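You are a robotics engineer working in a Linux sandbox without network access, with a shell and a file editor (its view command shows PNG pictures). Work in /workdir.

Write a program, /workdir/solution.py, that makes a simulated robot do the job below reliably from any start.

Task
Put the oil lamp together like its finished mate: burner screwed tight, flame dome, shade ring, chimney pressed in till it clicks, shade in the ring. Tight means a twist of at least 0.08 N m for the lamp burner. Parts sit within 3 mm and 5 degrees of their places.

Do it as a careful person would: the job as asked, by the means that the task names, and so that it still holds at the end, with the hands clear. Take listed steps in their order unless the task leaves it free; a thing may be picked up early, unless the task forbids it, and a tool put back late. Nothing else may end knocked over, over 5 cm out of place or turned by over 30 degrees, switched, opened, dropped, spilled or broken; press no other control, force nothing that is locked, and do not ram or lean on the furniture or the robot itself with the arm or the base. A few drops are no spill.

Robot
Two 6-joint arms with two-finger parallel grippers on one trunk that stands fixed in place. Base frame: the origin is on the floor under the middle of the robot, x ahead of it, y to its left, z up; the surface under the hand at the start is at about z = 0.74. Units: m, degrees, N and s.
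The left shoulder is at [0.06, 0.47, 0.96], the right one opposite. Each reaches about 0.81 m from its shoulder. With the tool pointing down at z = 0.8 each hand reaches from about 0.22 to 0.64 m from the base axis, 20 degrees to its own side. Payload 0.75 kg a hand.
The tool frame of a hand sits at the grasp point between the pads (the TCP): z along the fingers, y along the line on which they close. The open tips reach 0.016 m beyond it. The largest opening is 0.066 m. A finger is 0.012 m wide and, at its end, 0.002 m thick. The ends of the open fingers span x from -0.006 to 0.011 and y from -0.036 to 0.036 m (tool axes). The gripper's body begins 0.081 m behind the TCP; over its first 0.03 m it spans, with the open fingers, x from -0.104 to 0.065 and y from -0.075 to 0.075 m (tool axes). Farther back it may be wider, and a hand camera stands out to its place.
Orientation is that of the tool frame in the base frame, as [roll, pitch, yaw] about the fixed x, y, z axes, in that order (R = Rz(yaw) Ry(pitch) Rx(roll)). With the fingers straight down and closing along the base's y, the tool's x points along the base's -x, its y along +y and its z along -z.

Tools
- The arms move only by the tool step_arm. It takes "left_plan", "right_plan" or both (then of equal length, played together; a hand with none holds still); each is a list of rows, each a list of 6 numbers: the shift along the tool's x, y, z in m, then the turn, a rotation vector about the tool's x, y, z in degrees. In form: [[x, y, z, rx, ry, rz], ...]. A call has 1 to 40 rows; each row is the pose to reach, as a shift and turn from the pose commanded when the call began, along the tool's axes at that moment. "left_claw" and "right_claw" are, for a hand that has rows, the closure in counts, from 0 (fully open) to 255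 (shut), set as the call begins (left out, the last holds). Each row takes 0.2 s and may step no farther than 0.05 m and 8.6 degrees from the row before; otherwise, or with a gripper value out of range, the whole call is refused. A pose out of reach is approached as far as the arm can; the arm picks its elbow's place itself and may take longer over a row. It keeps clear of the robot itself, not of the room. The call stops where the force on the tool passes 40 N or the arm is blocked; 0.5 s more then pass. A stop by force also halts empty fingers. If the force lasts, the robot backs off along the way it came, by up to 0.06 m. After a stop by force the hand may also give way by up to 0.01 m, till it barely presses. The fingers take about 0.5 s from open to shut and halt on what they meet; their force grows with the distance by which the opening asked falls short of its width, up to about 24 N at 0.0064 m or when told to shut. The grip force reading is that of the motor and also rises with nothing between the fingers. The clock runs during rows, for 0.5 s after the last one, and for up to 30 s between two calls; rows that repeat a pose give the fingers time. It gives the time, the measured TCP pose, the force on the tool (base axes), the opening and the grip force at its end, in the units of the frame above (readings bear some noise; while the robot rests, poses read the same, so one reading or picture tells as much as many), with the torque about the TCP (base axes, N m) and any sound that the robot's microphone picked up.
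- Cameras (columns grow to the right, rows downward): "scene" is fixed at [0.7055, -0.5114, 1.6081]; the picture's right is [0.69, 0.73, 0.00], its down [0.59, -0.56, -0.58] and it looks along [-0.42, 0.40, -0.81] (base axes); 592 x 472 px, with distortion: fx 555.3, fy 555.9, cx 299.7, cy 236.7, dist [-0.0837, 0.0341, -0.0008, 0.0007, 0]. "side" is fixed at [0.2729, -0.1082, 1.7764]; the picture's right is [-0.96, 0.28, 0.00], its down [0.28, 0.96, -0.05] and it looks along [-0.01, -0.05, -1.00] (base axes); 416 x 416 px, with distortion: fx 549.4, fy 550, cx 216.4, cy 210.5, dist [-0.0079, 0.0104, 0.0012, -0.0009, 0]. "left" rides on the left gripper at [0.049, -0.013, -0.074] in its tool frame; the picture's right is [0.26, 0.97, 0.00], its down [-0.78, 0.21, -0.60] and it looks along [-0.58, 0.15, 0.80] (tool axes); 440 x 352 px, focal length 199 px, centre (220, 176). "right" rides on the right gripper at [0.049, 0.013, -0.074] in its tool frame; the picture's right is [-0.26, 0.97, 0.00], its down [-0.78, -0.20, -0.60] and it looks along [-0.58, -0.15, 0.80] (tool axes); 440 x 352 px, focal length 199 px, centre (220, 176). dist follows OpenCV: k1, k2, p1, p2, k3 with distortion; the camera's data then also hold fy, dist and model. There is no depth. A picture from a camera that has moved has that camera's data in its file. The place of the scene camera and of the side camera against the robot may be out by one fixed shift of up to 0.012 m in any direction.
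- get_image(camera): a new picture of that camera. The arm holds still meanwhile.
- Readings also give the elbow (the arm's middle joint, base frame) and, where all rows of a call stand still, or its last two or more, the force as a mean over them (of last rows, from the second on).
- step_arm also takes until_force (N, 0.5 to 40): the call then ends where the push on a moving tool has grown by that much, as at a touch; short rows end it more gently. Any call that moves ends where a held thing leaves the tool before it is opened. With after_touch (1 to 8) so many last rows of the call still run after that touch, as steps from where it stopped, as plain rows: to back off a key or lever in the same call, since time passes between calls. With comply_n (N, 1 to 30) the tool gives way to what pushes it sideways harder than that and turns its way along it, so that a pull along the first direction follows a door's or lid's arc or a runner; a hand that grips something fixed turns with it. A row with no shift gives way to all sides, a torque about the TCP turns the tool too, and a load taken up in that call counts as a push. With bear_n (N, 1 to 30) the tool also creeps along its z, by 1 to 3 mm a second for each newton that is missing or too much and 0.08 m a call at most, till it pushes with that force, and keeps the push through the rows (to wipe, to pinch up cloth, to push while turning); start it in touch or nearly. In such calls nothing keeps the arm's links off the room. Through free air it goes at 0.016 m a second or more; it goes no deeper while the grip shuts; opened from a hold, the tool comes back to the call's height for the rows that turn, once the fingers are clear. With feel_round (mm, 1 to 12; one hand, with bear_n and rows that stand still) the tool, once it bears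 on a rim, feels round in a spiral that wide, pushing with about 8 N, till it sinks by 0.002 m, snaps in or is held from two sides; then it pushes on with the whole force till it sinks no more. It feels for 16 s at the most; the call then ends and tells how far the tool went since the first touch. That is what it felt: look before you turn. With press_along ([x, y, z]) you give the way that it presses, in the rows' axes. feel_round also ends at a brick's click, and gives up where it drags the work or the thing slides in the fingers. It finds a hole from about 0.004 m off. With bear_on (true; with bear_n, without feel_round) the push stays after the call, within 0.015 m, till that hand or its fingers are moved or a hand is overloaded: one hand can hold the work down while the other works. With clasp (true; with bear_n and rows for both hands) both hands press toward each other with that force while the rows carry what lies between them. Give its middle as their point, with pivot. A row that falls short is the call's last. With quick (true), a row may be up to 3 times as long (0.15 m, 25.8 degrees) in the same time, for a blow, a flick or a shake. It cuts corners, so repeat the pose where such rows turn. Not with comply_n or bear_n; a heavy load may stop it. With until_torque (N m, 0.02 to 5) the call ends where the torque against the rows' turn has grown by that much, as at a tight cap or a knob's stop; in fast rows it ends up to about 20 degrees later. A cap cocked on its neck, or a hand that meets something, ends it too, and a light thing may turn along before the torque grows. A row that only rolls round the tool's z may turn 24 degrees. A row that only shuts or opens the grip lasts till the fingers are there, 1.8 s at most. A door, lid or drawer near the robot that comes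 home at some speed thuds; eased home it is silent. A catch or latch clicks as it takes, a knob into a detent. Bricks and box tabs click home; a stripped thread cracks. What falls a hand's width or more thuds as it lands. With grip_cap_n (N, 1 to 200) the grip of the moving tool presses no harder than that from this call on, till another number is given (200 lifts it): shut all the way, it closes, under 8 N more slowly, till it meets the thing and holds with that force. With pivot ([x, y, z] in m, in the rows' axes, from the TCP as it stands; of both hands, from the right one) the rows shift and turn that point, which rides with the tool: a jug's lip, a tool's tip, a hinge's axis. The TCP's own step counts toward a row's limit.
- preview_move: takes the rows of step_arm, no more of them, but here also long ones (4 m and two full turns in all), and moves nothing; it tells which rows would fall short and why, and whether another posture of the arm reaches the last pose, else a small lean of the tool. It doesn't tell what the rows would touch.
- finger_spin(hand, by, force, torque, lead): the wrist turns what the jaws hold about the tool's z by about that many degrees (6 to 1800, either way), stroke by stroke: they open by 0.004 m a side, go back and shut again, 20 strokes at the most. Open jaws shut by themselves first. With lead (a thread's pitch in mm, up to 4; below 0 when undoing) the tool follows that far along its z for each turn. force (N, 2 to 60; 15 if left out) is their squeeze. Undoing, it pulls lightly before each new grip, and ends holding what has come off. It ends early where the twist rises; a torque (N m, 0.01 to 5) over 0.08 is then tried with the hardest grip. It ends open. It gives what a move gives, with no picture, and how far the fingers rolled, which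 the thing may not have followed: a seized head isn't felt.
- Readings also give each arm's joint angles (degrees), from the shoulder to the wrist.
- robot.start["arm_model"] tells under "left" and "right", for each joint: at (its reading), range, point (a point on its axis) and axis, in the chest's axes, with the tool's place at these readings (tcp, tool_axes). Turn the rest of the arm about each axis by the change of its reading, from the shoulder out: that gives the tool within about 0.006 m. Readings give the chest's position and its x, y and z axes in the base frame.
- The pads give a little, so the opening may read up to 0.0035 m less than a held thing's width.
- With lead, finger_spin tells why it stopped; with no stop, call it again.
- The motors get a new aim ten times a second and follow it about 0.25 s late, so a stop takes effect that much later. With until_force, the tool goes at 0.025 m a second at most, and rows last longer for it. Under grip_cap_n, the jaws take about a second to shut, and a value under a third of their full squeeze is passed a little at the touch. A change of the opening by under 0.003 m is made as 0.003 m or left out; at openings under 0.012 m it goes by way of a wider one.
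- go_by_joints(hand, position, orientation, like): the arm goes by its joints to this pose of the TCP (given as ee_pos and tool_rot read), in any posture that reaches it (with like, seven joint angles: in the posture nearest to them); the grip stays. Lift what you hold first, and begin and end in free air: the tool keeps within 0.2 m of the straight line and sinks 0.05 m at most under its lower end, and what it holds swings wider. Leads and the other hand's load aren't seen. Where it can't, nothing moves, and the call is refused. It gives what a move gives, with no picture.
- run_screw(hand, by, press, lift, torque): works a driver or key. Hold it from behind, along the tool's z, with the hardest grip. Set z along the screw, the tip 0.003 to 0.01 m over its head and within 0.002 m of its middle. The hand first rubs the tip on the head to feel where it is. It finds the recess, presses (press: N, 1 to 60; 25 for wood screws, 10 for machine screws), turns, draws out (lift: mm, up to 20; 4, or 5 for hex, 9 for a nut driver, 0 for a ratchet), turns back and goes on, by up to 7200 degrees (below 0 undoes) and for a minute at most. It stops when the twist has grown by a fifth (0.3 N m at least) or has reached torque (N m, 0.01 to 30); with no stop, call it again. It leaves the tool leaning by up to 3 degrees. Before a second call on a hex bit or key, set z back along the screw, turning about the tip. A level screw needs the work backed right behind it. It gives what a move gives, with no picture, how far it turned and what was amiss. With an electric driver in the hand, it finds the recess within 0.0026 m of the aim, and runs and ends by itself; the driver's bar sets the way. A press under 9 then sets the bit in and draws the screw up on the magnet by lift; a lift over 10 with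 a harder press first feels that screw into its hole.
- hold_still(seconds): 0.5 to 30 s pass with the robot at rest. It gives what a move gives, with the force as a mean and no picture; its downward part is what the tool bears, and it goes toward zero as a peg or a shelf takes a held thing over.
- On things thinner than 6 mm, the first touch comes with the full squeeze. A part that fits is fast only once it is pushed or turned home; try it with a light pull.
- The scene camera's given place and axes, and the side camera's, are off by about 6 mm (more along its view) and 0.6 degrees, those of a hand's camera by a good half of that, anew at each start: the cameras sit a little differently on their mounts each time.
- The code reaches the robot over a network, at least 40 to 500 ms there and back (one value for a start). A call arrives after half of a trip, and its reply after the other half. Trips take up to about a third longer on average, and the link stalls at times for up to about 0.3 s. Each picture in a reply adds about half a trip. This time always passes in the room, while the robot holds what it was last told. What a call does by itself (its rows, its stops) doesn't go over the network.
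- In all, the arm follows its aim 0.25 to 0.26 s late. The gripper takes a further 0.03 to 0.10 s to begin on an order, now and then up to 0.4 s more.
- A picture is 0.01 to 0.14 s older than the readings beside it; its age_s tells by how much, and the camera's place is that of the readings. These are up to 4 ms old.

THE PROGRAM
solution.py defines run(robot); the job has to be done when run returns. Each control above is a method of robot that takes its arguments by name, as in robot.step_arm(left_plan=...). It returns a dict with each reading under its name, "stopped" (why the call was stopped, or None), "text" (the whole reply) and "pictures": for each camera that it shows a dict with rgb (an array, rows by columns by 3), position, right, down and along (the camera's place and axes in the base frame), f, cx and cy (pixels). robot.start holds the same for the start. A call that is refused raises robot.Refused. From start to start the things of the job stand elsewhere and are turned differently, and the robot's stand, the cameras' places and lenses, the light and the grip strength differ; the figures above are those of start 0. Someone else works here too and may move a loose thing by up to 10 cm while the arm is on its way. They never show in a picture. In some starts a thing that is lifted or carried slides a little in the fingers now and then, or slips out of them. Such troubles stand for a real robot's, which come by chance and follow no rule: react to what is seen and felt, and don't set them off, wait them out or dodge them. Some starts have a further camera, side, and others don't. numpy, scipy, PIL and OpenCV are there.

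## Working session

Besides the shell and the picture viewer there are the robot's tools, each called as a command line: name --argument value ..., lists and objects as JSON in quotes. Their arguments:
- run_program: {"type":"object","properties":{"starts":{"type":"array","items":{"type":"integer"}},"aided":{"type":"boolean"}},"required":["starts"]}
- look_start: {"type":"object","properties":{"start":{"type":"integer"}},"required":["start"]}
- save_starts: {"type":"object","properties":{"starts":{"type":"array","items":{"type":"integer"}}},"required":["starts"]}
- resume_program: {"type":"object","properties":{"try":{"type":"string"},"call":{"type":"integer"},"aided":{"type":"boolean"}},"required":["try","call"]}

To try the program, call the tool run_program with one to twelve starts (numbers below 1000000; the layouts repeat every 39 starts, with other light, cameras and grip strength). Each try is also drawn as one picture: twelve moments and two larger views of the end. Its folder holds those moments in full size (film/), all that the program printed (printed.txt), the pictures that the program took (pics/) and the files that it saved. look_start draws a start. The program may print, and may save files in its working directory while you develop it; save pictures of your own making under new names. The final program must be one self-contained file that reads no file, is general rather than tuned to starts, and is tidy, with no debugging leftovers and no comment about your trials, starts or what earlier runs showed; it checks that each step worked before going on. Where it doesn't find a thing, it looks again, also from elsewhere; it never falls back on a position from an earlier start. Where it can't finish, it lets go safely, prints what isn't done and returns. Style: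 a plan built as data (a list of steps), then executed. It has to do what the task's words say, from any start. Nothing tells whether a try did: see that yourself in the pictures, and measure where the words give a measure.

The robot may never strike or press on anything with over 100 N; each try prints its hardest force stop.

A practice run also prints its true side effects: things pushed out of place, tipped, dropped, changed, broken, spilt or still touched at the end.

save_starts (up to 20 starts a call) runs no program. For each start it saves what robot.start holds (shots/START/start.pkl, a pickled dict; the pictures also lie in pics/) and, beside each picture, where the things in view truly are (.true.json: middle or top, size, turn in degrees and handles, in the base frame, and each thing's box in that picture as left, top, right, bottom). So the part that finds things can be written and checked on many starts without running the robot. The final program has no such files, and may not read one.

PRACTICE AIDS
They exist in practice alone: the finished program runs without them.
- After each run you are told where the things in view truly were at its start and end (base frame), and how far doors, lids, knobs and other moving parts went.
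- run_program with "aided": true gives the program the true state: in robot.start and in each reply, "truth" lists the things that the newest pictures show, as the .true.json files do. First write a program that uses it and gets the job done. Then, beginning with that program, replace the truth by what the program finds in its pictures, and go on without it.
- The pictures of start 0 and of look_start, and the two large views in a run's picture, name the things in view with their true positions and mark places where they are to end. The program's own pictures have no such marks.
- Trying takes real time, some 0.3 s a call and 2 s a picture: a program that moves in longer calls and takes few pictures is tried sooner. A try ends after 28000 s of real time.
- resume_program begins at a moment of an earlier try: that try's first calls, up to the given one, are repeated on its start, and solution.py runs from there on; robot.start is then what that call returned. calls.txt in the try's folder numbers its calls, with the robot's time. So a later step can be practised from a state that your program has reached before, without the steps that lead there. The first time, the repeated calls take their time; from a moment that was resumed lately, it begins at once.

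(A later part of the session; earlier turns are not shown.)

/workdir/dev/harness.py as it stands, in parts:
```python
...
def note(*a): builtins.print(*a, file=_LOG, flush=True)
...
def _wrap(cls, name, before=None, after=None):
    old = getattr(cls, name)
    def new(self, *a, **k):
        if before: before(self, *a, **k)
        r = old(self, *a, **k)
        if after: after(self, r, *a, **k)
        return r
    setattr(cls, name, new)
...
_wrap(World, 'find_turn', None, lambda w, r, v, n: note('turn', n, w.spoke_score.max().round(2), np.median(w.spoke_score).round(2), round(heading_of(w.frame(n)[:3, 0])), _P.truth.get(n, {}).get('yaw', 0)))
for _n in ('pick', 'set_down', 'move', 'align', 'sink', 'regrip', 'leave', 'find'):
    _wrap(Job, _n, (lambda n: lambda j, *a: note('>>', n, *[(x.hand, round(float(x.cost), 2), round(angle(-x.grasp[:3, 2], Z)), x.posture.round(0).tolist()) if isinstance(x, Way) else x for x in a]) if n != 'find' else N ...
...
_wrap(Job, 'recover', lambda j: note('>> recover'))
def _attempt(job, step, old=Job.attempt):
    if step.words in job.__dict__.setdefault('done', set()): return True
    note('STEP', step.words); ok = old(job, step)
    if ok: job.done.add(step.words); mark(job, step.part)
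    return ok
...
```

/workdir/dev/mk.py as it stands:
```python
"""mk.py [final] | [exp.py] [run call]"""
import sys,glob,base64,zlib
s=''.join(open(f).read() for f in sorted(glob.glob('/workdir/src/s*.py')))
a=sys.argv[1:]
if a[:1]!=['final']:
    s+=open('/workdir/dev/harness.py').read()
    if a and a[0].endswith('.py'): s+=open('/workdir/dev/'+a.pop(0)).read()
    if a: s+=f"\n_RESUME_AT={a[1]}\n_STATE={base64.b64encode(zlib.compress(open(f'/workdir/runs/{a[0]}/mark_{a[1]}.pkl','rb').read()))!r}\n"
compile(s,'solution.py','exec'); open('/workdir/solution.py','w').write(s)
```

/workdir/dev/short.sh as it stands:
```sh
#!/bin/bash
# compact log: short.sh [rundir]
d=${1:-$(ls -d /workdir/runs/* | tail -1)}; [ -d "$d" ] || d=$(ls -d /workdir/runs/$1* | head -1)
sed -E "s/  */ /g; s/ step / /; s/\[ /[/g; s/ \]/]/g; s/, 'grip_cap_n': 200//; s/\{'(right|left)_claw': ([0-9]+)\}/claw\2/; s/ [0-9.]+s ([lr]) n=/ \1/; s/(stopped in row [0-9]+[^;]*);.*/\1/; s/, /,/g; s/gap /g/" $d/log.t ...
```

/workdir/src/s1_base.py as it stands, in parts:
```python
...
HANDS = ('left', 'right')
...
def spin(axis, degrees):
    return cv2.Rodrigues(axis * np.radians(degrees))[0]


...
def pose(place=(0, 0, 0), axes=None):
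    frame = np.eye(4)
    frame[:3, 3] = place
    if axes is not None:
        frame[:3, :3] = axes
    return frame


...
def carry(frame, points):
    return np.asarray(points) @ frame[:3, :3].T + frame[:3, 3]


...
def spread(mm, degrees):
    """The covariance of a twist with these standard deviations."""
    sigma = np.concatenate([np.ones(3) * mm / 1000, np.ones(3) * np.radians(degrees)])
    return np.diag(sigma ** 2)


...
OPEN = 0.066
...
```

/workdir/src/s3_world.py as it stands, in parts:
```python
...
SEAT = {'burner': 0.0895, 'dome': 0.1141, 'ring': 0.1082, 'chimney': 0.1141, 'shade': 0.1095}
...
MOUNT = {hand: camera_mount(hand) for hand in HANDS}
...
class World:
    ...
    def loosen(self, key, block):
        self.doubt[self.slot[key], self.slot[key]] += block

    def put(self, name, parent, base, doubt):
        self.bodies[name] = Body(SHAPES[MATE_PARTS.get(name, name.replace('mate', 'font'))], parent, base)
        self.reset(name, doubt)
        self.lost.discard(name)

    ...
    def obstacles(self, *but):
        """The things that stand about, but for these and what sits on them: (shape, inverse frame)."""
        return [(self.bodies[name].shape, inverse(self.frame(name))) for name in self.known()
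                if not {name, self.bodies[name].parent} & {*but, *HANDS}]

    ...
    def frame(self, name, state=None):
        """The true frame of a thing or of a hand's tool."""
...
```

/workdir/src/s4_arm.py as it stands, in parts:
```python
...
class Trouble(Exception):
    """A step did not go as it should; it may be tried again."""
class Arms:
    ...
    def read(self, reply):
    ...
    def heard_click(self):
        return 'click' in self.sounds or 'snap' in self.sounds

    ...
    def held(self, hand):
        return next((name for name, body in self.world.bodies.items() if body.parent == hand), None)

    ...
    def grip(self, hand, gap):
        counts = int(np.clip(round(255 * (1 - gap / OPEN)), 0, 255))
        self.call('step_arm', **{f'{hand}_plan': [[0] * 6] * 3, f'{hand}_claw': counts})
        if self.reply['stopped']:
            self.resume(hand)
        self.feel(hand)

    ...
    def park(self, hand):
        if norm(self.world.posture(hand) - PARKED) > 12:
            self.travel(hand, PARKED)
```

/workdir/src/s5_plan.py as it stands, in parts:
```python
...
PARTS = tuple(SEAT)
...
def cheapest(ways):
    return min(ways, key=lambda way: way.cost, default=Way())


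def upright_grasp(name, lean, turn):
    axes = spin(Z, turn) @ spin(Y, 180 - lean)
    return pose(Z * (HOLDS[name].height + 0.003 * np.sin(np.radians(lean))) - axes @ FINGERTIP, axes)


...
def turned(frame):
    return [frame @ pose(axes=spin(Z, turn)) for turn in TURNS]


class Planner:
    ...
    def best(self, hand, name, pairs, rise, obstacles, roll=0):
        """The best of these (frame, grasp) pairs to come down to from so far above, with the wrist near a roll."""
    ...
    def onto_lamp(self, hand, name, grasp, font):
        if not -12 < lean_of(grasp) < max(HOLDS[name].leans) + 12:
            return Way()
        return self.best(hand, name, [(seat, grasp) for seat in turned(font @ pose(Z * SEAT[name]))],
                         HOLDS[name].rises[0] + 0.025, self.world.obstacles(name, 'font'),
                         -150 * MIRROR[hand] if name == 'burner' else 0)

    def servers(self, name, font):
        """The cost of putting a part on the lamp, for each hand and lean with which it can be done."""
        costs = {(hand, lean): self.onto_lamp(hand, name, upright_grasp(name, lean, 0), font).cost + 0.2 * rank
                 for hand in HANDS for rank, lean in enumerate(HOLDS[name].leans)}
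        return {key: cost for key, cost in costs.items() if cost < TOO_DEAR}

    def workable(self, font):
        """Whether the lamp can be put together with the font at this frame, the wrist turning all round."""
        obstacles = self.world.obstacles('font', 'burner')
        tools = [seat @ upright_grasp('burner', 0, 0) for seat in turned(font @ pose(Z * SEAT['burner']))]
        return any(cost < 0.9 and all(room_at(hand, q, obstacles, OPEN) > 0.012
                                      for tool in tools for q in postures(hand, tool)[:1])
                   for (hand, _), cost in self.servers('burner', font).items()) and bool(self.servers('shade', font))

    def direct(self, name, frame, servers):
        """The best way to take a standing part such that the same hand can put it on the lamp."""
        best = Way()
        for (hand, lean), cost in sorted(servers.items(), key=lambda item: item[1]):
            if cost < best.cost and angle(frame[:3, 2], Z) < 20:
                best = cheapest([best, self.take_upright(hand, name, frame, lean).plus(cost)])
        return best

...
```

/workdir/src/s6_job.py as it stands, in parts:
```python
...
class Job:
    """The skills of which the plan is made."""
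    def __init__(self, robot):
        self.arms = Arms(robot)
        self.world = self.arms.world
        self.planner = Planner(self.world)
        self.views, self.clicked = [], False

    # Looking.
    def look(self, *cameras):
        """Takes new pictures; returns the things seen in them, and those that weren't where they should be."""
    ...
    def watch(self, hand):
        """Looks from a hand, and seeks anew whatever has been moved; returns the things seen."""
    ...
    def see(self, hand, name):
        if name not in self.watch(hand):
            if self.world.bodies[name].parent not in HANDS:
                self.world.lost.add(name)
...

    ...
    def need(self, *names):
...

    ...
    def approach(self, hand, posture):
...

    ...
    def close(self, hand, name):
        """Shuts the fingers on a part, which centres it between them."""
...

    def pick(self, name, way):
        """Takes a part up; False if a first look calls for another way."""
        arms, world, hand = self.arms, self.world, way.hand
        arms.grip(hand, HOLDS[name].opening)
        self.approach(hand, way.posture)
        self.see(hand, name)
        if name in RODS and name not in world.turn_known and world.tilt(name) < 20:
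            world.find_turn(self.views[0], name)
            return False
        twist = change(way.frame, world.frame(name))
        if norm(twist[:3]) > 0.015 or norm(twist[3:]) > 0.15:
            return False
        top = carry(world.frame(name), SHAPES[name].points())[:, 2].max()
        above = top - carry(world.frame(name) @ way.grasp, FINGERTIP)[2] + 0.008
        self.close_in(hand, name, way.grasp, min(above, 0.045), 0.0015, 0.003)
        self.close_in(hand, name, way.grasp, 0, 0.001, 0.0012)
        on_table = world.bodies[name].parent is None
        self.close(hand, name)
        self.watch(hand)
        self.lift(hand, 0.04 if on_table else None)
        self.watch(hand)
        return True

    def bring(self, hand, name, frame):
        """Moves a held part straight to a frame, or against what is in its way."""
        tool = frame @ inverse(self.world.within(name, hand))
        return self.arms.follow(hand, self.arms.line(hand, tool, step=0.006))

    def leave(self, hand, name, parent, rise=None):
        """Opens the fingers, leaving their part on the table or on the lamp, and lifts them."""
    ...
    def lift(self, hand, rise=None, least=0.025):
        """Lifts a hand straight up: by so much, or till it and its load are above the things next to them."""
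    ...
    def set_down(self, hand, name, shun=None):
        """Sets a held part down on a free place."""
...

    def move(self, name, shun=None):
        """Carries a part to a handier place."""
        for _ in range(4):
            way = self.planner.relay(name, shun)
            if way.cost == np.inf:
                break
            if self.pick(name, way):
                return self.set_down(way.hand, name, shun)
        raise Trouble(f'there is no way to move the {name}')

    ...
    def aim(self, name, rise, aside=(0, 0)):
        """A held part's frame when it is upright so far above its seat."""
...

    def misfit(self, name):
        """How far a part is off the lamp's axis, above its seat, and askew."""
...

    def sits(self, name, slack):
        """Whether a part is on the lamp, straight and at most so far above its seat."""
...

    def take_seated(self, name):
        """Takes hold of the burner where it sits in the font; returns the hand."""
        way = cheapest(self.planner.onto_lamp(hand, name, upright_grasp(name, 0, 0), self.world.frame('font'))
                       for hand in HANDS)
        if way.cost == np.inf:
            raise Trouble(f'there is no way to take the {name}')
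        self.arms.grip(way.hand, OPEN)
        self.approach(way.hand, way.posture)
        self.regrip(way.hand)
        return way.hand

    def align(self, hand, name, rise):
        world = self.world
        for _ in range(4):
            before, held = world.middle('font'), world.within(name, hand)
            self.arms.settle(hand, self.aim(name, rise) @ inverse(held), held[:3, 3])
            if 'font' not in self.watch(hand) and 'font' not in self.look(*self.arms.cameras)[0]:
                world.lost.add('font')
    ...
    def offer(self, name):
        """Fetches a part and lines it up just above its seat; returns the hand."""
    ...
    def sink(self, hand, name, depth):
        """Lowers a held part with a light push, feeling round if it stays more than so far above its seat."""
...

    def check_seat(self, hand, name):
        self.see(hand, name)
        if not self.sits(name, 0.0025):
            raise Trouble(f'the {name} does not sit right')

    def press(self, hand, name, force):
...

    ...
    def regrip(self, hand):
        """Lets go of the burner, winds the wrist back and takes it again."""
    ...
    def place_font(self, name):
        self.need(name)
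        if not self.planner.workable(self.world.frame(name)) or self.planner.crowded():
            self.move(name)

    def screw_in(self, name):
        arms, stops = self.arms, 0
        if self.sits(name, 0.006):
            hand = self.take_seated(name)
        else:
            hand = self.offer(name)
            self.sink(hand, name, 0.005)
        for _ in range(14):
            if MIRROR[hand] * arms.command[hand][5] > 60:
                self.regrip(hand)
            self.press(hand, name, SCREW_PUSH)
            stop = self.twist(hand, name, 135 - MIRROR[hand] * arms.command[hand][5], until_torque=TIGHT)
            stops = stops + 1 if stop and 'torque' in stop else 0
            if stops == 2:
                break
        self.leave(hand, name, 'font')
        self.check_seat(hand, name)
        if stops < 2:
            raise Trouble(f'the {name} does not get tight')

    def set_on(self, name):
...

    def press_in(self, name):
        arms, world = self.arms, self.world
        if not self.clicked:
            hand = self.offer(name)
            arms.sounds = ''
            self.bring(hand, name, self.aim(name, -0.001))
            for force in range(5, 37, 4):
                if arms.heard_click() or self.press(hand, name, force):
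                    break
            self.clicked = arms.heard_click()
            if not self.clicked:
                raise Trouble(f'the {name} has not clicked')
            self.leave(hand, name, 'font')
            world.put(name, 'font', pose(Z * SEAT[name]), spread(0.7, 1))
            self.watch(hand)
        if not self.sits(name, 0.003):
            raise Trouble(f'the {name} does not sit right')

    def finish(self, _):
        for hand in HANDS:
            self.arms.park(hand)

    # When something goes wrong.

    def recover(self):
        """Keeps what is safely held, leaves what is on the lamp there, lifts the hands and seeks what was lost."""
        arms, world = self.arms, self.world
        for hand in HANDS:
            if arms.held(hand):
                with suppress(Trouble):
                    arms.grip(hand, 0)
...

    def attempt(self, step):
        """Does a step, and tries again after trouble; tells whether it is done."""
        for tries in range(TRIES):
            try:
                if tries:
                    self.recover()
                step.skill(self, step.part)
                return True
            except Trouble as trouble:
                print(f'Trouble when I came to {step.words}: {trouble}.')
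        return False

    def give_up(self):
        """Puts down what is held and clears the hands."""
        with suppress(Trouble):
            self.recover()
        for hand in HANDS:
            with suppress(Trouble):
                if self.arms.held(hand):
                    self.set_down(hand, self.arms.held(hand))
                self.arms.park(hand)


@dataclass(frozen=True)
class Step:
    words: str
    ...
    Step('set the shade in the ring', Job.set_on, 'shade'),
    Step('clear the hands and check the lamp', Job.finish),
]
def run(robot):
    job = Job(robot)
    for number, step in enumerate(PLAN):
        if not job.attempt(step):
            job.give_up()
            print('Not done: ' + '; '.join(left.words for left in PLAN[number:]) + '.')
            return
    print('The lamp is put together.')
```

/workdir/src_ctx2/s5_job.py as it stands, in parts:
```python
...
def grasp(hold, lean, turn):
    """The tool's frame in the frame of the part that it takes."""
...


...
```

```bash
cd /workdir; python3 - <<'E'
import re
p='src/s6_job.py'; s=open(p).read()
def rep(a,b):
    global s
    assert s.count(a)==1,(s.count(a),a); s=s.replace(a,b)
rep("        self.views, self.clicked = [], False\n","        self.views = []\n")
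rep('''    def pick(self, name, way):
        """Takes a part up; False if a first look calls for another way."""
''','''    def grasp(self, name, way):
        """Takes hold of a part; False if a first look calls for another way."""
''')
rep('''        on_table = world.bodies[name].parent is None
        self.close(hand, name)
        self.watch(hand)
        self.lift(hand, 0.04 if on_table else None)
        self.watch(hand)
        return True
''','''        self.close(hand, name)
        self.watch(hand)
        return True

    def pick(self, name, way):
        on_table = self.world.bodies[name].parent is None
        if not self.grasp(name, way):
            return False
        self.lift(way.hand, 0.04 if on_table else None)
        self.watch(way.hand)
        return True
''')
rep('''    def take_seated(self, name):
        """Takes hold of the burner where it sits in the font; returns the hand."""
        way = cheapest(self.planner.onto_lamp(hand, name, upright_grasp(name, 0, 0), self.world.frame('font'))
                       for hand in HANDS)
        if way.cost == np.inf:
            raise Trouble(f'there is no way to take the {name}')
        self.arms.grip(way.hand, OPEN)
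        self.approach(way.hand, way.posture)
        self.regrip(way.hand)
        return way.hand
''','''    def take_seated(self, name):
        """Takes hold of a part where it sits on the lamp; returns the hand."""
        planner, font = self.planner, self.world.frame('font')
        if name == 'burner':
            way = cheapest(planner.onto_lamp(hand, name, upright_grasp(name, 0, 0), font) for hand in HANDS)
        else:
            way = planner.direct(name, self.world.frame(name), planner.servers(name, font))
        if way.cost == np.inf:
            raise Trouble(f'there is no way to take the {name}')
        if name == 'burner':
            self.arms.grip(way.hand, OPEN)
            self.approach(way.hand, way.posture)
            self.regrip(way.hand)
        elif not self.grasp(name, way):
            raise Trouble(f'the {name} has been moved')
        return way.hand
''')
rep('''    def check_seat(self, hand, name):
        self.see(hand, name)
        if not self.sits(name, 0.0025):
            raise Trouble(f'the {name} does not sit right')
''','''    def inspect(self, name):
        """Takes a fresh look from the side at how a part sits on the lamp."""
        way = cheapest(self.planner.viewpoint(hand) for hand in HANDS)
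        if way.cost < np.inf:
            self.arms.grip(way.hand, OPEN)
            self.approach(way.hand, way.posture)
            self.world.loosen(name, spread(1.5, 2))
            self.watch(way.hand)

    def check_seat(self, hand, name):
        if name not in self.watch(hand) or not self.sits(name, 0.0025):
            self.inspect(name)
            if not self.sits(name, 0.0025):
                raise Trouble(f'the {name} does not sit right')
''')
a=s.index("    def press_in(self, name):"); b=s.index("    # When something goes wrong.")
s=s[:a]+'''    def press_in(self, name):
        arms, seated = self.arms, self.sits(name, 0.005)
        if seated and arms.heard_click():
            return
        hand = self.take_seated(name) if seated else self.offer(name)
        arms.sounds = ''
        self.bring(hand, name, self.aim(name, -0.001))
        for force in range(5, 41, 4):
            if arms.heard_click() or self.press(hand, name, force):
                break
        if not arms.heard_click():
            raise Trouble(f'the {name} has not clicked')
        self.leave(hand, name, 'font')
        self.world.put(name, 'font', pose(Z * SEAT[name]), spread(0.7, 1))
        self.check_seat(hand, name)

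    def finish(self, name):
        self.inspect(name)
        self.set_on(name)
        for hand in HANDS:
            self.arms.park(hand)
        self.look(*self.arms.cameras)
        for part in PARTS:
            if not self.sits(part, 0.003):
                raise Trouble(f'the {part} does not sit right')

'''+s[b:]
rep("Step('clear the hands and check the lamp', Job.finish),","Step('clear the hands and check the lamp', Job.finish, 'shade'),")
rep('''        else:
            hand = self.offer(name)
            self.sink(hand, name, 0.005)
''','''        else:
            if not self.planner.workable(self.world.frame('font')):
                self.empty_hands()
                self.move('font')
            hand = self.offer(name)
            self.sink(hand, name, 0.005)
''')
rep('''    def move(self, name, shun=None):
''','''    def empty_hands(self):
        for hand in HANDS:
            if self.arms.held(hand):
                self.set_down(hand, self.arms.held(hand))

    def move(self, name, shun=None):
''')
rep('''        self.need(name)
        if not self.planner.workable''','''        self.empty_hands()
        self.need(name)
        if not self.planner.workable''')
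rep('''        """Does a step, and tries again after trouble; tells whether it is done."""
''','''        """Does a step, and tries again after trouble; tells whether it is done."""
        self.arms.sounds = ''
''')
a=s.index("    def give_up(self):"); b=s.index("@dataclass(frozen=True)\nclass Step")
s=s[:a]+'''    def give_up(self, _):
        self.empty_hands()
        for hand in HANDS:
            self.arms.park(hand)


'''+s[b:]
rep('''            job.give_up()
''','''            job.attempt(Step('put everything down', Job.give_up), troubled=True)
''')
rep("def attempt(self, step):","def attempt(self, step, troubled=False):")
rep("                if tries:\n","                if tries or troubled:\n")
open(p,'w').write(s)

p='src/s5_plan.py'; s=open(p).read()
rep('''    def workable(self, font):
''','''    def viewpoint(self, hand):
        """A posture in which a hand's camera sees the top of the lamp from the side."""
        axes = spin(Y, 155)
        tool = pose(-axes @ carry(MOUNT[hand], Z * 0.21), axes)
        tops = turned(self.world.frame('font') @ pose(Z * 0.13))
        return self.best(hand, 'shade', [(top, tool) for top in tops], 0, self.world.obstacles())

    def workable(self, font):
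''')
open(p,'w').write(s)

p='dev/harness.py'; s=open(p).read()
rep("def _attempt(job, step, old=Job.attempt):","def _attempt(job, step, troubled=False, old=Job.attempt):")
rep("ok = old(job, step)","ok = old(job, step, troubled)")
rep("'leave', 'find'):","'leave', 'find', 'inspect', 'take_seated'):")
s+='''
_wrap(Job, 'inspect', None, lambda j, r, name: note('  inspected', *[f"{n}{np.array(j.misfit(n)) * [1e3, 1e3, 1]}" for n in PARTS if n in j.world.bodies and j.world.bodies[n].parent == 'font']))
'''
open(p,'w').write(s)
E
python3 dev/mk.py; grep -h -o "heard[^;]*" runs/*/log.txt | sort | uniq -c | sort -rn | head
```

```text
      2 heard: snap
```

run_program --starts '[1,3,4,5,6,8]' --aided true

```text
start 1: the program ran to its end; ended at 440 s after 251 calls; force stops 0; side effects: nl chimney is still touched; picture: runs/027_start1/film.png
truly, at the start (base frame, m): china lamp font middle [0.461, -0.105, 0.788], turned -38.0 degrees; flame dome middle [0.521, -0.399, 0.753], turned 136.0 degrees; shade ring middle [0.542, 0.056, 0.744], turned 151.0 degrees; lamp shade middle [0.409, -0.284, 0.774], turned 75.0 degrees; lamp burner middle [0.323, -0.049, 0.76], turned 174.0 degrees; lamp chimney middle [0.609, -0.216, 0.76], turned 142.0 degrees; new idler wheel middle [0.358, 0.3, 0.745], turned -90.0 degrees; cracked idler wheel middle [0.448, 0.295, 0.745], turned -90.0 degrees; green scrap tray middle [0.563, 0.275, 0.751], turned -90.0 degrees
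truly, at the end (base frame, m): china lamp font middle [0.462, -0.109, 0.788], turned -43.0 degrees; flame dome middle [0.463, -0.108, 0.868], turned 122.0 degrees; shade ring middle [0.462, -0.109, 0.853], turned 151.0 degrees; lamp shade middle [0.409, -0.284, 0.774], turned 75.0 degrees; lamp burner middle [0.459, -0.112, 0.849], turned -143.0 degrees; lamp chimney middle [0.562, -0.377, 1.007], turned 174.0 degrees; new idler wheel middle [0.358, 0.3, 0.745], turned -90.0 degrees; portable record player middle [0.478, 0.49, 0.796], turned -90.0 degrees; finished oil lamp middle [0.748, -0.07, 0.851], turned -120.0 degrees; cracked idler wheel middle [0.448, 0.295, 0.745], turned -90.0 degrees
Trouble when I came to set the shade ring on the burner: the ring is not between the fingers.
Trouble when I came to press the chimney in till it clicks: go_by_joints was refused: it found no way there; nothing moved.
Trouble when I came to press the chimney in till it clicks: go_by_joints was refused: it found no way there; nothing moved.
Trouble when I came to press the chimney in till it clicks: go_by_joints was refused: it found no way there; nothing moved.
Trouble when I came to press the chimney in till it clicks: go_by_joints was refused: it found no way there; nothing moved.
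Trouble when I came to press the chimney in till it clicks: go_by_joints was refused: it found no way there; nothing moved.
Trouble when I came to press the chimney in till it clicks: go_by_joints was refused: it found no way there; nothing moved.
Trouble when I came to press the chimney in till it clicks: go_by_joints was refused: it found no way there; nothing moved.
Trouble when I came to put everything down: go_by_joints was refused: it found no way there; nothing moved.
Trouble when I came to put everything down: go_by_joints was refused: it found no way there; nothing moved.
Trouble when I came to put everything down: go_by_joints was refused: it found no way there; nothing moved.
Trouble when I came to put everything down: go_by_joints was refused: it found no way there; nothing moved.
Trouble when I came to put everything down: go_by_joints was refused: it found no way there; nothing moved.
Trouble when I came to put everything down: go_by_joints was refused: it found no way there; nothing moved.
Trouble when I came to put everything down: go_by_joints was refused: it found no way there; nothing moved.
Not done: press the chimney in till it clicks; set the shade in the ring; clear the hands and check the lamp.

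start 3: the program ran to its end; ended at 392 s after 208 calls; force stops 0; side effects: nl chimney is still touched; picture: runs/027_start3/film.png
truly, at the start (base frame, m): china lamp font middle [0.401, -0.389, 0.788], turned 178.0 degrees; flame dome middle [0.335, -0.121, 0.753], turned -24.0 degrees; shade ring middle [0.409, 0.076, 0.744], turned -38.0 degrees; lamp shade middle [0.275, -0.385, 0.774], turned -94.0 degrees; lamp burner middle [0.396, -0.275, 0.76], turned 65.0 degrees; lamp chimney middle [0.476, -0.127, 0.76], turned -30.0 degrees; new idler wheel middle [0.308, 0.25, 0.745], turned -90.0 degrees; cracked idler wheel middle [0.398, 0.245, 0.745], turned -90.0 degrees; green scrap tray middle [0.513, 0.225, 0.751], turned -90.0 degrees; finished oil lamp middle [0.698, -0.12, 0.851], turned -120.0 degrees
truly, at the end (base frame, m): china lamp font middle [0.392, -0.396, 0.788], turned 165.0 degrees; flame dome middle [0.392, -0.396, 0.868], turned -92.0 degrees; shade ring middle [0.393, -0.396, 0.853], turned -8.0 degrees; lamp shade middle [0.275, -0.385, 0.774], turned -94.0 degrees; lamp burner middle [0.387, -0.398, 0.849], turned -156.0 degrees; lamp chimney middle [0.492, -0.119, 1.029], turned -126.0 degrees; finished oil lamp middle [0.698, -0.12, 0.851], turned -120.0 degrees; portable record player middle [0.428, 0.44, 0.796], turned -90.0 degrees; tent card middle [0.678, 0.0, 0.765], turned -90.0 degrees; new idler wheel middle [0.308, 0.25, 0.745], turned -90.0 degrees; cracked idler wheel middle [0.398, 0.245, 0.745], turned -90.0 degrees
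Trouble when I came to set the shade ring on the burner: the ring does not go down onto its seat.
Trouble when I came to set the shade ring on the burner: a straight move leaves the reach of the arm.
Trouble when I came to press the chimney in till it clicks: go_by_joints was refused: it found no way there; nothing moved.
Trouble when I came to press the chimney in till it clicks: go_by_joints was refused: it found no way there; nothing moved.
Trouble when I came to press the chimney in till it clicks: go_by_joints was refused: it found no way there; nothing moved.
Trouble when I came to press the chimney in till it clicks: go_by_joints was refused: it found no way there; nothing moved.
Trouble when I came to press the chimney in till it clicks: go_by_joints was refused: it found no way there; nothing moved.
Trouble when I came to press the chimney in till it clicks: go_by_joints was refused: it found no way there; nothing moved.
Trouble when I came to press the chimney in till it clicks: go_by_joints was refused: it found no way there; nothing moved.
Trouble when I came to put everything down: go_by_joints was refused: it found no way there; nothing moved.
Trouble when I came to put everything down: go_by_joints was refused: it found no way there; nothing moved.
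Trouble when I came to put everything down: go_by_joints was refused: it found no way there; nothing moved.
Trouble when I came to put everything down: go_by_joints was refused: it found no way there; nothing moved.
Trouble when I came to put everything down: go_by_joints was refused: it found no way there; nothing moved.
Trouble when I came to put everything down: go_by_joints was refused: it found no way there; nothing moved.
Trouble when I came to put everything down: go_by_joints was refused: it found no way there; nothing moved.
Not done: press the chimney in till it clicks; set the shade in the ring; clear the hands and check the lamp.

start 4: the program ran to its end; ended at 431 s after 244 calls; force stops 0; side effects: nl chimney is still touched; picture: runs/027_start4/film.png
truly, at the start (base frame, m): china lamp font middle [0.552, -0.203, 0.788], turned -50.0 degrees; flame dome middle [0.563, -0.294, 0.753], turned -92.0 degrees; shade ring middle [0.592, 0.023, 0.744], turned 130.0 degrees; lamp shade middle [0.39, -0.187, 0.774], turned 157.0 degrees; lamp burner middle [0.408, -0.026, 0.76], turned 5.0 degrees; lamp chimney middle [0.355, -0.391, 0.76], turned 176.0 degrees; new idler wheel middle [0.358, 0.25, 0.745], turned -90.0 degrees; cracked idler wheel middle [0.448, 0.245, 0.745], turned -90.0 degrees; green scrap tray middle [0.563, 0.225, 0.751], turned -90.0 degrees; portable record player middle [0.478, 0.44, 0.796], turned -90.0 degrees
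truly, at the end (base frame, m): china lamp font middle [0.546, -0.205, 0.788], turned -52.0 degrees; flame dome middle [0.546, -0.205, 0.868], turned -124.0 degrees; shade ring middle [0.545, -0.205, 0.853], turned 50.0 degrees; lamp shade middle [0.39, -0.187, 0.774], turned 157.0 degrees; lamp burner middle [0.544, -0.2, 0.849], turned 104.0 degrees; lamp chimney middle [0.388, -0.367, 1.016], turned -163.0 degrees; portable record player middle [0.478, 0.44, 0.796], turned -90.0 degrees; new idler wheel middle [0.358, 0.25, 0.745], turned -90.0 degrees; turntable platter middle [0.418, 0.668, 0.76], turned -90.0 degrees; cracked idler wheel middle [0.448, 0.245, 0.745], turned -90.0 degrees
Trouble when I came to screw the burner tight: the right arm does not get to its place.
Trouble when I came to press the chimney in till it clicks: go_by_joints was refused: it found no way there; nothing moved.
Trouble when I came to press the chimney in till it clicks: go_by_joints was refused: it found no way there; nothing moved.
Trouble when I came to press the chimney in till it clicks: go_by_joints was refused: it found no way there; nothing moved.
Trouble when I came to press the chimney in till it clicks: go_by_joints was refused: it found no way there; nothing moved.
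Trouble when I came to press the chimney in till it clicks: go_by_joints was refused: it found no way there; nothing moved.
Trouble when I came to press the chimney in till it clicks: go_by_joints was refused: it found no way there; nothing moved.
Trouble when I came to press the chimney in till it clicks: go_by_joints was refused: it found no way there; nothing moved.
Trouble when I came to put everything down: go_by_joints was refused: it found no way there; nothing moved.
Trouble when I came to put everything down: go_by_joints was refused: it found no way there; nothing moved.
Trouble when I came to put everything down: go_by_joints was refused: it found no way there; nothing moved.
Trouble when I came to put everything down: go_by_joints was refused: it found no way there; nothing moved.
Trouble when I came to put everything down: go_by_joints was refused: it found no way there; nothing moved.
Trouble when I came to put everything down: go_by_joints was refused: it found no way there; nothing moved.
Trouble when I came to put everything down: go_by_joints was refused: it found no way there; nothing moved.
Not done: press the chimney in till it clicks; set the shade in the ring; clear the hands and check the lamp.

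start 5: the program ran to its end; ended at 332 s after 229 calls; force stops 0; side effects: nl burner on the floor; picture: runs/027_start5/film.png
truly, at the start (base frame, m): china lamp font middle [0.468, -0.117, 0.788], turned -90.0 degrees; flame dome middle [0.529, 0.029, 0.753], turned 158.0 degrees; shade ring middle [0.489, 0.143, 0.744], turned -96.0 degrees; lamp shade middle [0.38, -0.236, 0.774], turned -160.0 degrees; lamp burner middle [0.611, -0.09, 0.76], turned -68.0 degrees; lamp chimney middle [0.578, -0.255, 0.76], turned -42.0 degrees; new idler wheel middle [0.358, 0.4, 0.745], turned -90.0 degrees; cracked idler wheel middle [0.448, 0.395, 0.745], turned -90.0 degrees; finished oil lamp middle [0.748, 0.03, 0.851], turned -120.0 degrees; green scrap tray middle [0.563, 0.375, 0.751], turned -90.0 degrees
truly, at the end (base frame, m): china lamp font middle [0.345, -0.063, 0.788], turned -66.0 degrees; flame dome middle [0.529, 0.029, 0.753], turned 158.0 degrees; shade ring middle [0.489, 0.143, 0.744], turned -96.0 degrees; lamp shade middle [0.38, -0.236, 0.774], turned -160.0 degrees; lamp burner middle [0.584, -0.438, 0.02], turned 79.0 degrees; lamp chimney middle [0.578, -0.255, 0.76], turned -42.0 degrees; new idler wheel middle [0.358, 0.4, 0.745], turned -90.0 degrees; cracked idler wheel middle [0.448, 0.395, 0.745], turned -90.0 degrees; portable record player middle [0.478, 0.59, 0.796], turned -90.0 degrees
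Trouble when I came to screw the burner tight: the burner is not where it was.
Trouble when I came to screw the burner tight: could not find the burner.
Trouble when I came to screw the burner tight: could not find the burner.
Trouble when I came to screw the burner tight: could not find the burner.
Trouble when I came to screw the burner tight: could not find the burner.
Trouble when I came to screw the burner tight: could not find the burner.
Trouble when I came to screw the burner tight: could not find the burner.
Not done: screw the burner tight; set the flame dome on the burner; set the shade ring on the burner; press the chimney in till it clicks; set the shade in the ring; clear the hands and check the lamp.

start 6: the program ran to its end; ended at 336 s after 190 calls; force stops 2, the hardest at 40 N; side effects: nl chimney is still touched; picture: runs/027_start6/film.png
truly, at the start (base frame, m): china lamp font middle [0.469, -0.289, 0.788], turned 93.0 degrees; flame dome middle [0.385, -0.303, 0.753], turned 75.0 degrees; shade ring middle [0.361, 0.028, 0.744], turned 160.0 degrees; lamp shade middle [0.46, -0.496, 0.774], turned -96.0 degrees; lamp burner middle [0.306, -0.199, 0.76], turned -10.0 degrees; lamp chimney middle [0.431, -0.129, 0.76], turned 102.0 degrees; new idler wheel middle [0.258, 0.2, 0.745], turned -90.0 degrees; cracked idler wheel middle [0.348, 0.195, 0.745], turned -90.0 degrees; green scrap tray middle [0.463, 0.175, 0.751], turned -90.0 degrees; finished oil lamp middle [0.648, -0.17, 0.851], turned -120.0 degrees; tent card middle [0.628, -0.05, 0.765], turned -90.0 degrees
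truly, at the end (base frame, m): china lamp font middle [0.466, -0.296, 0.788], turned 83.0 degrees; flame dome middle [0.466, -0.297, 0.868], turned 24.0 degrees; shade ring middle [0.466, -0.296, 0.853], turned 140.0 degrees; lamp shade middle [0.46, -0.496, 0.774], turned -96.0 degrees; lamp burner middle [0.471, -0.295, 0.849], turned 14.0 degrees; lamp chimney middle [0.446, -0.116, 1.018], turned -132.0 degrees; finished oil lamp middle [0.648, -0.17, 0.851], turned -120.0 degrees; portable record player middle [0.378, 0.39, 0.796], turned -90.0 degrees; turntable platter middle [0.318, 0.618, 0.76], turned -90.0 degrees; tent card middle [0.628, -0.05, 0.765], turned -90.0 degrees; green scrap tray middle [0.463, 0.175, 0.751], turned -90.0 degrees; new idler wheel middle [0.258, 0.2, 0.745], turned -90.0 degrees; cracked idler wheel middle [0.348, 0.195, 0.745], turned -90.0 degrees
Trouble when I came to set the flame dome on the burner: the dome has been moved.
Trouble when I came to press the chimney in till it clicks: go_by_joints was refused: it found no way there; nothing moved.
Trouble when I came to press the chimney in till it clicks: go_by_joints was refused: it found no way there; nothing moved.
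Trouble when I came to press the chimney in till it clicks: go_by_joints was refused: it found no way there; nothing moved.
Trouble when I came to press the chimney in till it clicks: go_by_joints was refused: it found no way there; nothing moved.
Trouble when I came to press the chimney in till it clicks: go_by_joints was refused: it found no way there; nothing moved.
Trouble when I came to press the chimney in till it clicks: go_by_joints was refused: it found no way there; nothing moved.
Trouble when I came to press the chimney in till it clicks: go_by_joints was refused: it found no way there; nothing moved.
Trouble when I came to put everything down: go_by_joints was refused: it found no way there; nothing moved.
Trouble when I came to put everything down: go_by_joints was refused: it found no way there; nothing moved.
Trouble when I came to put everything down: go_by_joints was refused: it found no way there; nothing moved.
Trouble when I came to put everything down: go_by_joints was refused: it found no way there; nothing moved.
Trouble when I came to put everything down: go_by_joints was refused: it found no way there; nothing moved.
Trouble when I came to put everything down: go_by_joints was refused: it found no way there; nothing moved.
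Trouble when I came to put everything down: go_by_joints was refused: it found no way there; nothing moved.
Not done: press the chimney in till it clicks; set the shade in the ring; clear the hands and check the lamp.

start 8: the program ran to its end; ended at 365 s after 225 calls; force stops 0; side effects: nl chimney is still touched; picture: runs/027_start8/film.png
truly, at the start (base frame, m): china lamp font middle [0.276, -0.07, 0.788], turned -52.0 degrees; flame dome middle [0.296, -0.169, 0.753], turned -91.0 degrees; shade ring middle [0.43, 0.066, 0.744], turned 109.0 degrees; lamp shade middle [0.297, -0.321, 0.774], turned 139.0 degrees; lamp burner middle [0.424, -0.197, 0.76], turned -24.0 degrees; lamp chimney middle [0.416, -0.089, 0.76], turned 38.0 degrees; cracked idler wheel middle [0.348, 0.295, 0.745], turned -90.0 degrees; green scrap tray middle [0.463, 0.275, 0.751], turned -90.0 degrees; new idler wheel middle [0.258, 0.3, 0.745], turned -90.0 degrees; finished oil lamp middle [0.648, -0.07, 0.851], turned -120.0 degrees; tent card middle [0.628, 0.05, 0.765], turned -90.0 degrees
truly, at the end (base frame, m): china lamp font middle [0.271, -0.07, 0.788], turned -60.0 degrees; flame dome middle [0.271, -0.07, 0.868], turned -152.0 degrees; shade ring middle [0.271, -0.071, 0.853], turned 117.0 degrees; lamp shade middle [0.297, -0.321, 0.774], turned 139.0 degrees; lamp burner middle [0.276, -0.068, 0.849], turned 19.0 degrees; lamp chimney middle [0.437, -0.206, 1.002], turned -40.0 degrees; finished oil lamp middle [0.648, -0.07, 0.851], turned -120.0 degrees; portable record player middle [0.378, 0.49, 0.796], turned -90.0 degrees; new idler wheel middle [0.258, 0.3, 0.745], turned -90.0 degrees; cracked idler wheel middle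 [0.348, 0.295, 0.745], turned -90.0 degrees; turntable platter middle [0.318, 0.718, 0.76], turned -90.0 degrees; tent card middle [0.628, 0.05, 0.765], turned -90.0 degrees; green scrap tray middle [0.463, 0.275, 0.751], turned -90.0 degrees
Trouble when I came to set the shade ring on the burner: the ring has been moved.
Trouble when I came to press the chimney in till it clicks: go_by_joints was refused: it found no way there; nothing moved.
Trouble when I came to press the chimney in till it clicks: go_by_joints was refused: it found no way there; nothing moved.
Trouble when I came to press the chimney in till it clicks: go_by_joints was refused: it found no way there; nothing moved.
Trouble when I came to press the chimney in till it clicks: go_by_joints was refused: it found no way there; nothing moved.
Trouble when I came to press the chimney in till it clicks: go_by_joints was refused: it found no way there; nothing moved.
Trouble when I came to press the chimney in till it clicks: go_by_joints was refused: it found no way there; nothing moved.
Trouble when I came to press the chimney in till it clicks: go_by_joints was refused: it found no way there; nothing moved.
Trouble when I came to put everything down: go_by_joints was refused: it found no way there; nothing moved.
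Trouble when I came to put everything down: go_by_joints was refused: it found no way there; nothing moved.
Trouble when I came to put everything down: go_by_joints was refused: it found no way there; nothing moved.
Trouble when I came to put everything down: go_by_joints was refused: it found no way there; nothing moved.
Trouble when I came to put everything down: go_by_joints was refused: it found no way there; nothing moved.
Trouble when I came to put everything down: go_by_joints was refused: it found no way there; nothing moved.
Trouble when I came to put everything down: go_by_joints was refused: it found no way there; nothing moved.
Not done: press the chimney in till it clicks; set the shade in the ring; clear the hands and check the lamp.
```

```bash
cd /workdir; for r in 1 3 4 6 8; do echo "== $r"; dev/short.sh 027_start$r | awk '/STEP press/{f=1} f' | grep -v "^#.*look\|settle" | grep -m1 -B12 REFUSED | cut -c1-200 | grep ">>\|REFUSED\|go_b"; tail -1 runs/027_start$r/log.txt; done; grep -h "go_b" runs/027*/log.txt | cut -c1-220 | sed -E 's/F \[.*\] //' | head -30
```

```text
== 1
>> pick chimney ('right',1.56,76,[23.0,37.0,83.0,-24.0,64.0,-73.0])
>> set_down right chimney
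REFUSED go_by_joints it found no way there; nothing moved
real 492 cpu 47
== 3
>> pick chimney ('right',3.87,87,[33.0,54.0,48.0,9.0,82.0,61.0])
>> set_down right chimney
REFUSED go_by_joints it found no way there; nothing moved
real 483 cpu 41
== 4
>> pick chimney ('right',1.34,76,[36.0,14.0,125.0,-25.0,53.0,-49.0])
>> set_down right chimney
REFUSED go_by_joints it found no way there; nothing moved
real 482 cpu 43
== 6
>> pick chimney ('right',1.67,75,[53.0,56.0,47.0,-17.0,92.0,-48.0])
>> set_down right chimney
REFUSED go_by_joints it found no way there; nothing moved
real 397 cpu 42
== 8
>> set_down right chimney
REFUSED go_by_joints it found no way there; nothing moved
real 442 cpu 47
#2 2.4s go_b l n=0  [ 220.7  470.5 1022.4] gap 66.0 [0.11, 0.26, -0.02]
#4 4.8s go_b r n=0  [ 220.6 -469.5 1023. ] gap 66.0 [-0.11, 0.28, -0.01]
#86 168.5s go_b r n=0  [ 513.1 -397.8  814.2] gap 42.0 [-0.03, 0.28, 0.15]
#134 245.7s go_b l n=0  [540.5  54.4 817.4] gap 62.0 [0.27, 0.14, -0.04]
REFUSED go_by_joints it found no way there; nothing moved
PRINT Trouble when I came to press the chimney in till it clicks: go_by_joints was refused: it found no way there; nothing moved.
REFUSED go_by_joints it found no way there; nothing moved
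PRINT Trouble when I came to press the chimney in till it clicks: go_by_joints was refused: it found no way there; nothing moved.
REFUSED go_by_joints it found no way there; nothing moved
PRINT Trouble when I came to press the chimney in till it clicks: go_by_joints was refused: it found no way there; nothing moved.
REFUSED go_by_joints it found no way there; nothing moved
PRINT Trouble when I came to press the chimney in till it clicks: go_by_joints was refused: it found no way there; nothing moved.
REFUSED go_by_joints it found no way there; nothing moved
PRINT Trouble when I came to press the chimney in till it clicks: go_by_joints was refused: it found no way there; nothing moved.
REFUSED go_by_joints it found no way there; nothing moved
PRINT Trouble when I came to press the chimney in till it clicks: go_by_joints was refused: it found no way there; nothing moved.
REFUSED go_by_joints it found no way there; nothing moved
PRINT Trouble when I came to press the chimney in till it clicks: go_by_joints was refused: it found no way there; nothing moved.
REFUSED go_by_joints it found no way there; nothing moved
PRINT Trouble when I came to put everything down: go_by_joints was refused: it found no way there; nothing moved.
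REFUSED go_by_joints it found no way there; nothing moved
PRINT Trouble when I came to put everything down: go_by_joints was refused: it found no way there; nothing moved.
REFUSED go_by_joints it found no way there; nothing moved
PRINT Trouble when I came to put everything down: go_by_joints was refused: it found no way there; nothing moved.
REFUSED go_by_joints it found no way there; nothing moved
PRINT Trouble when I came to put everything down: go_by_joints was refused: it found no way there; nothing moved.
REFUSED go_by_joints it found no way there; nothing moved
PRINT Trouble when I came to put everything down: go_by_joints was refused: it found no way there; nothing moved.
REFUSED go_by_joints it found no way there; nothing moved
PRINT Trouble when I came to put everything down: go_by_joints was refused: it found no way there; nothing moved.
```

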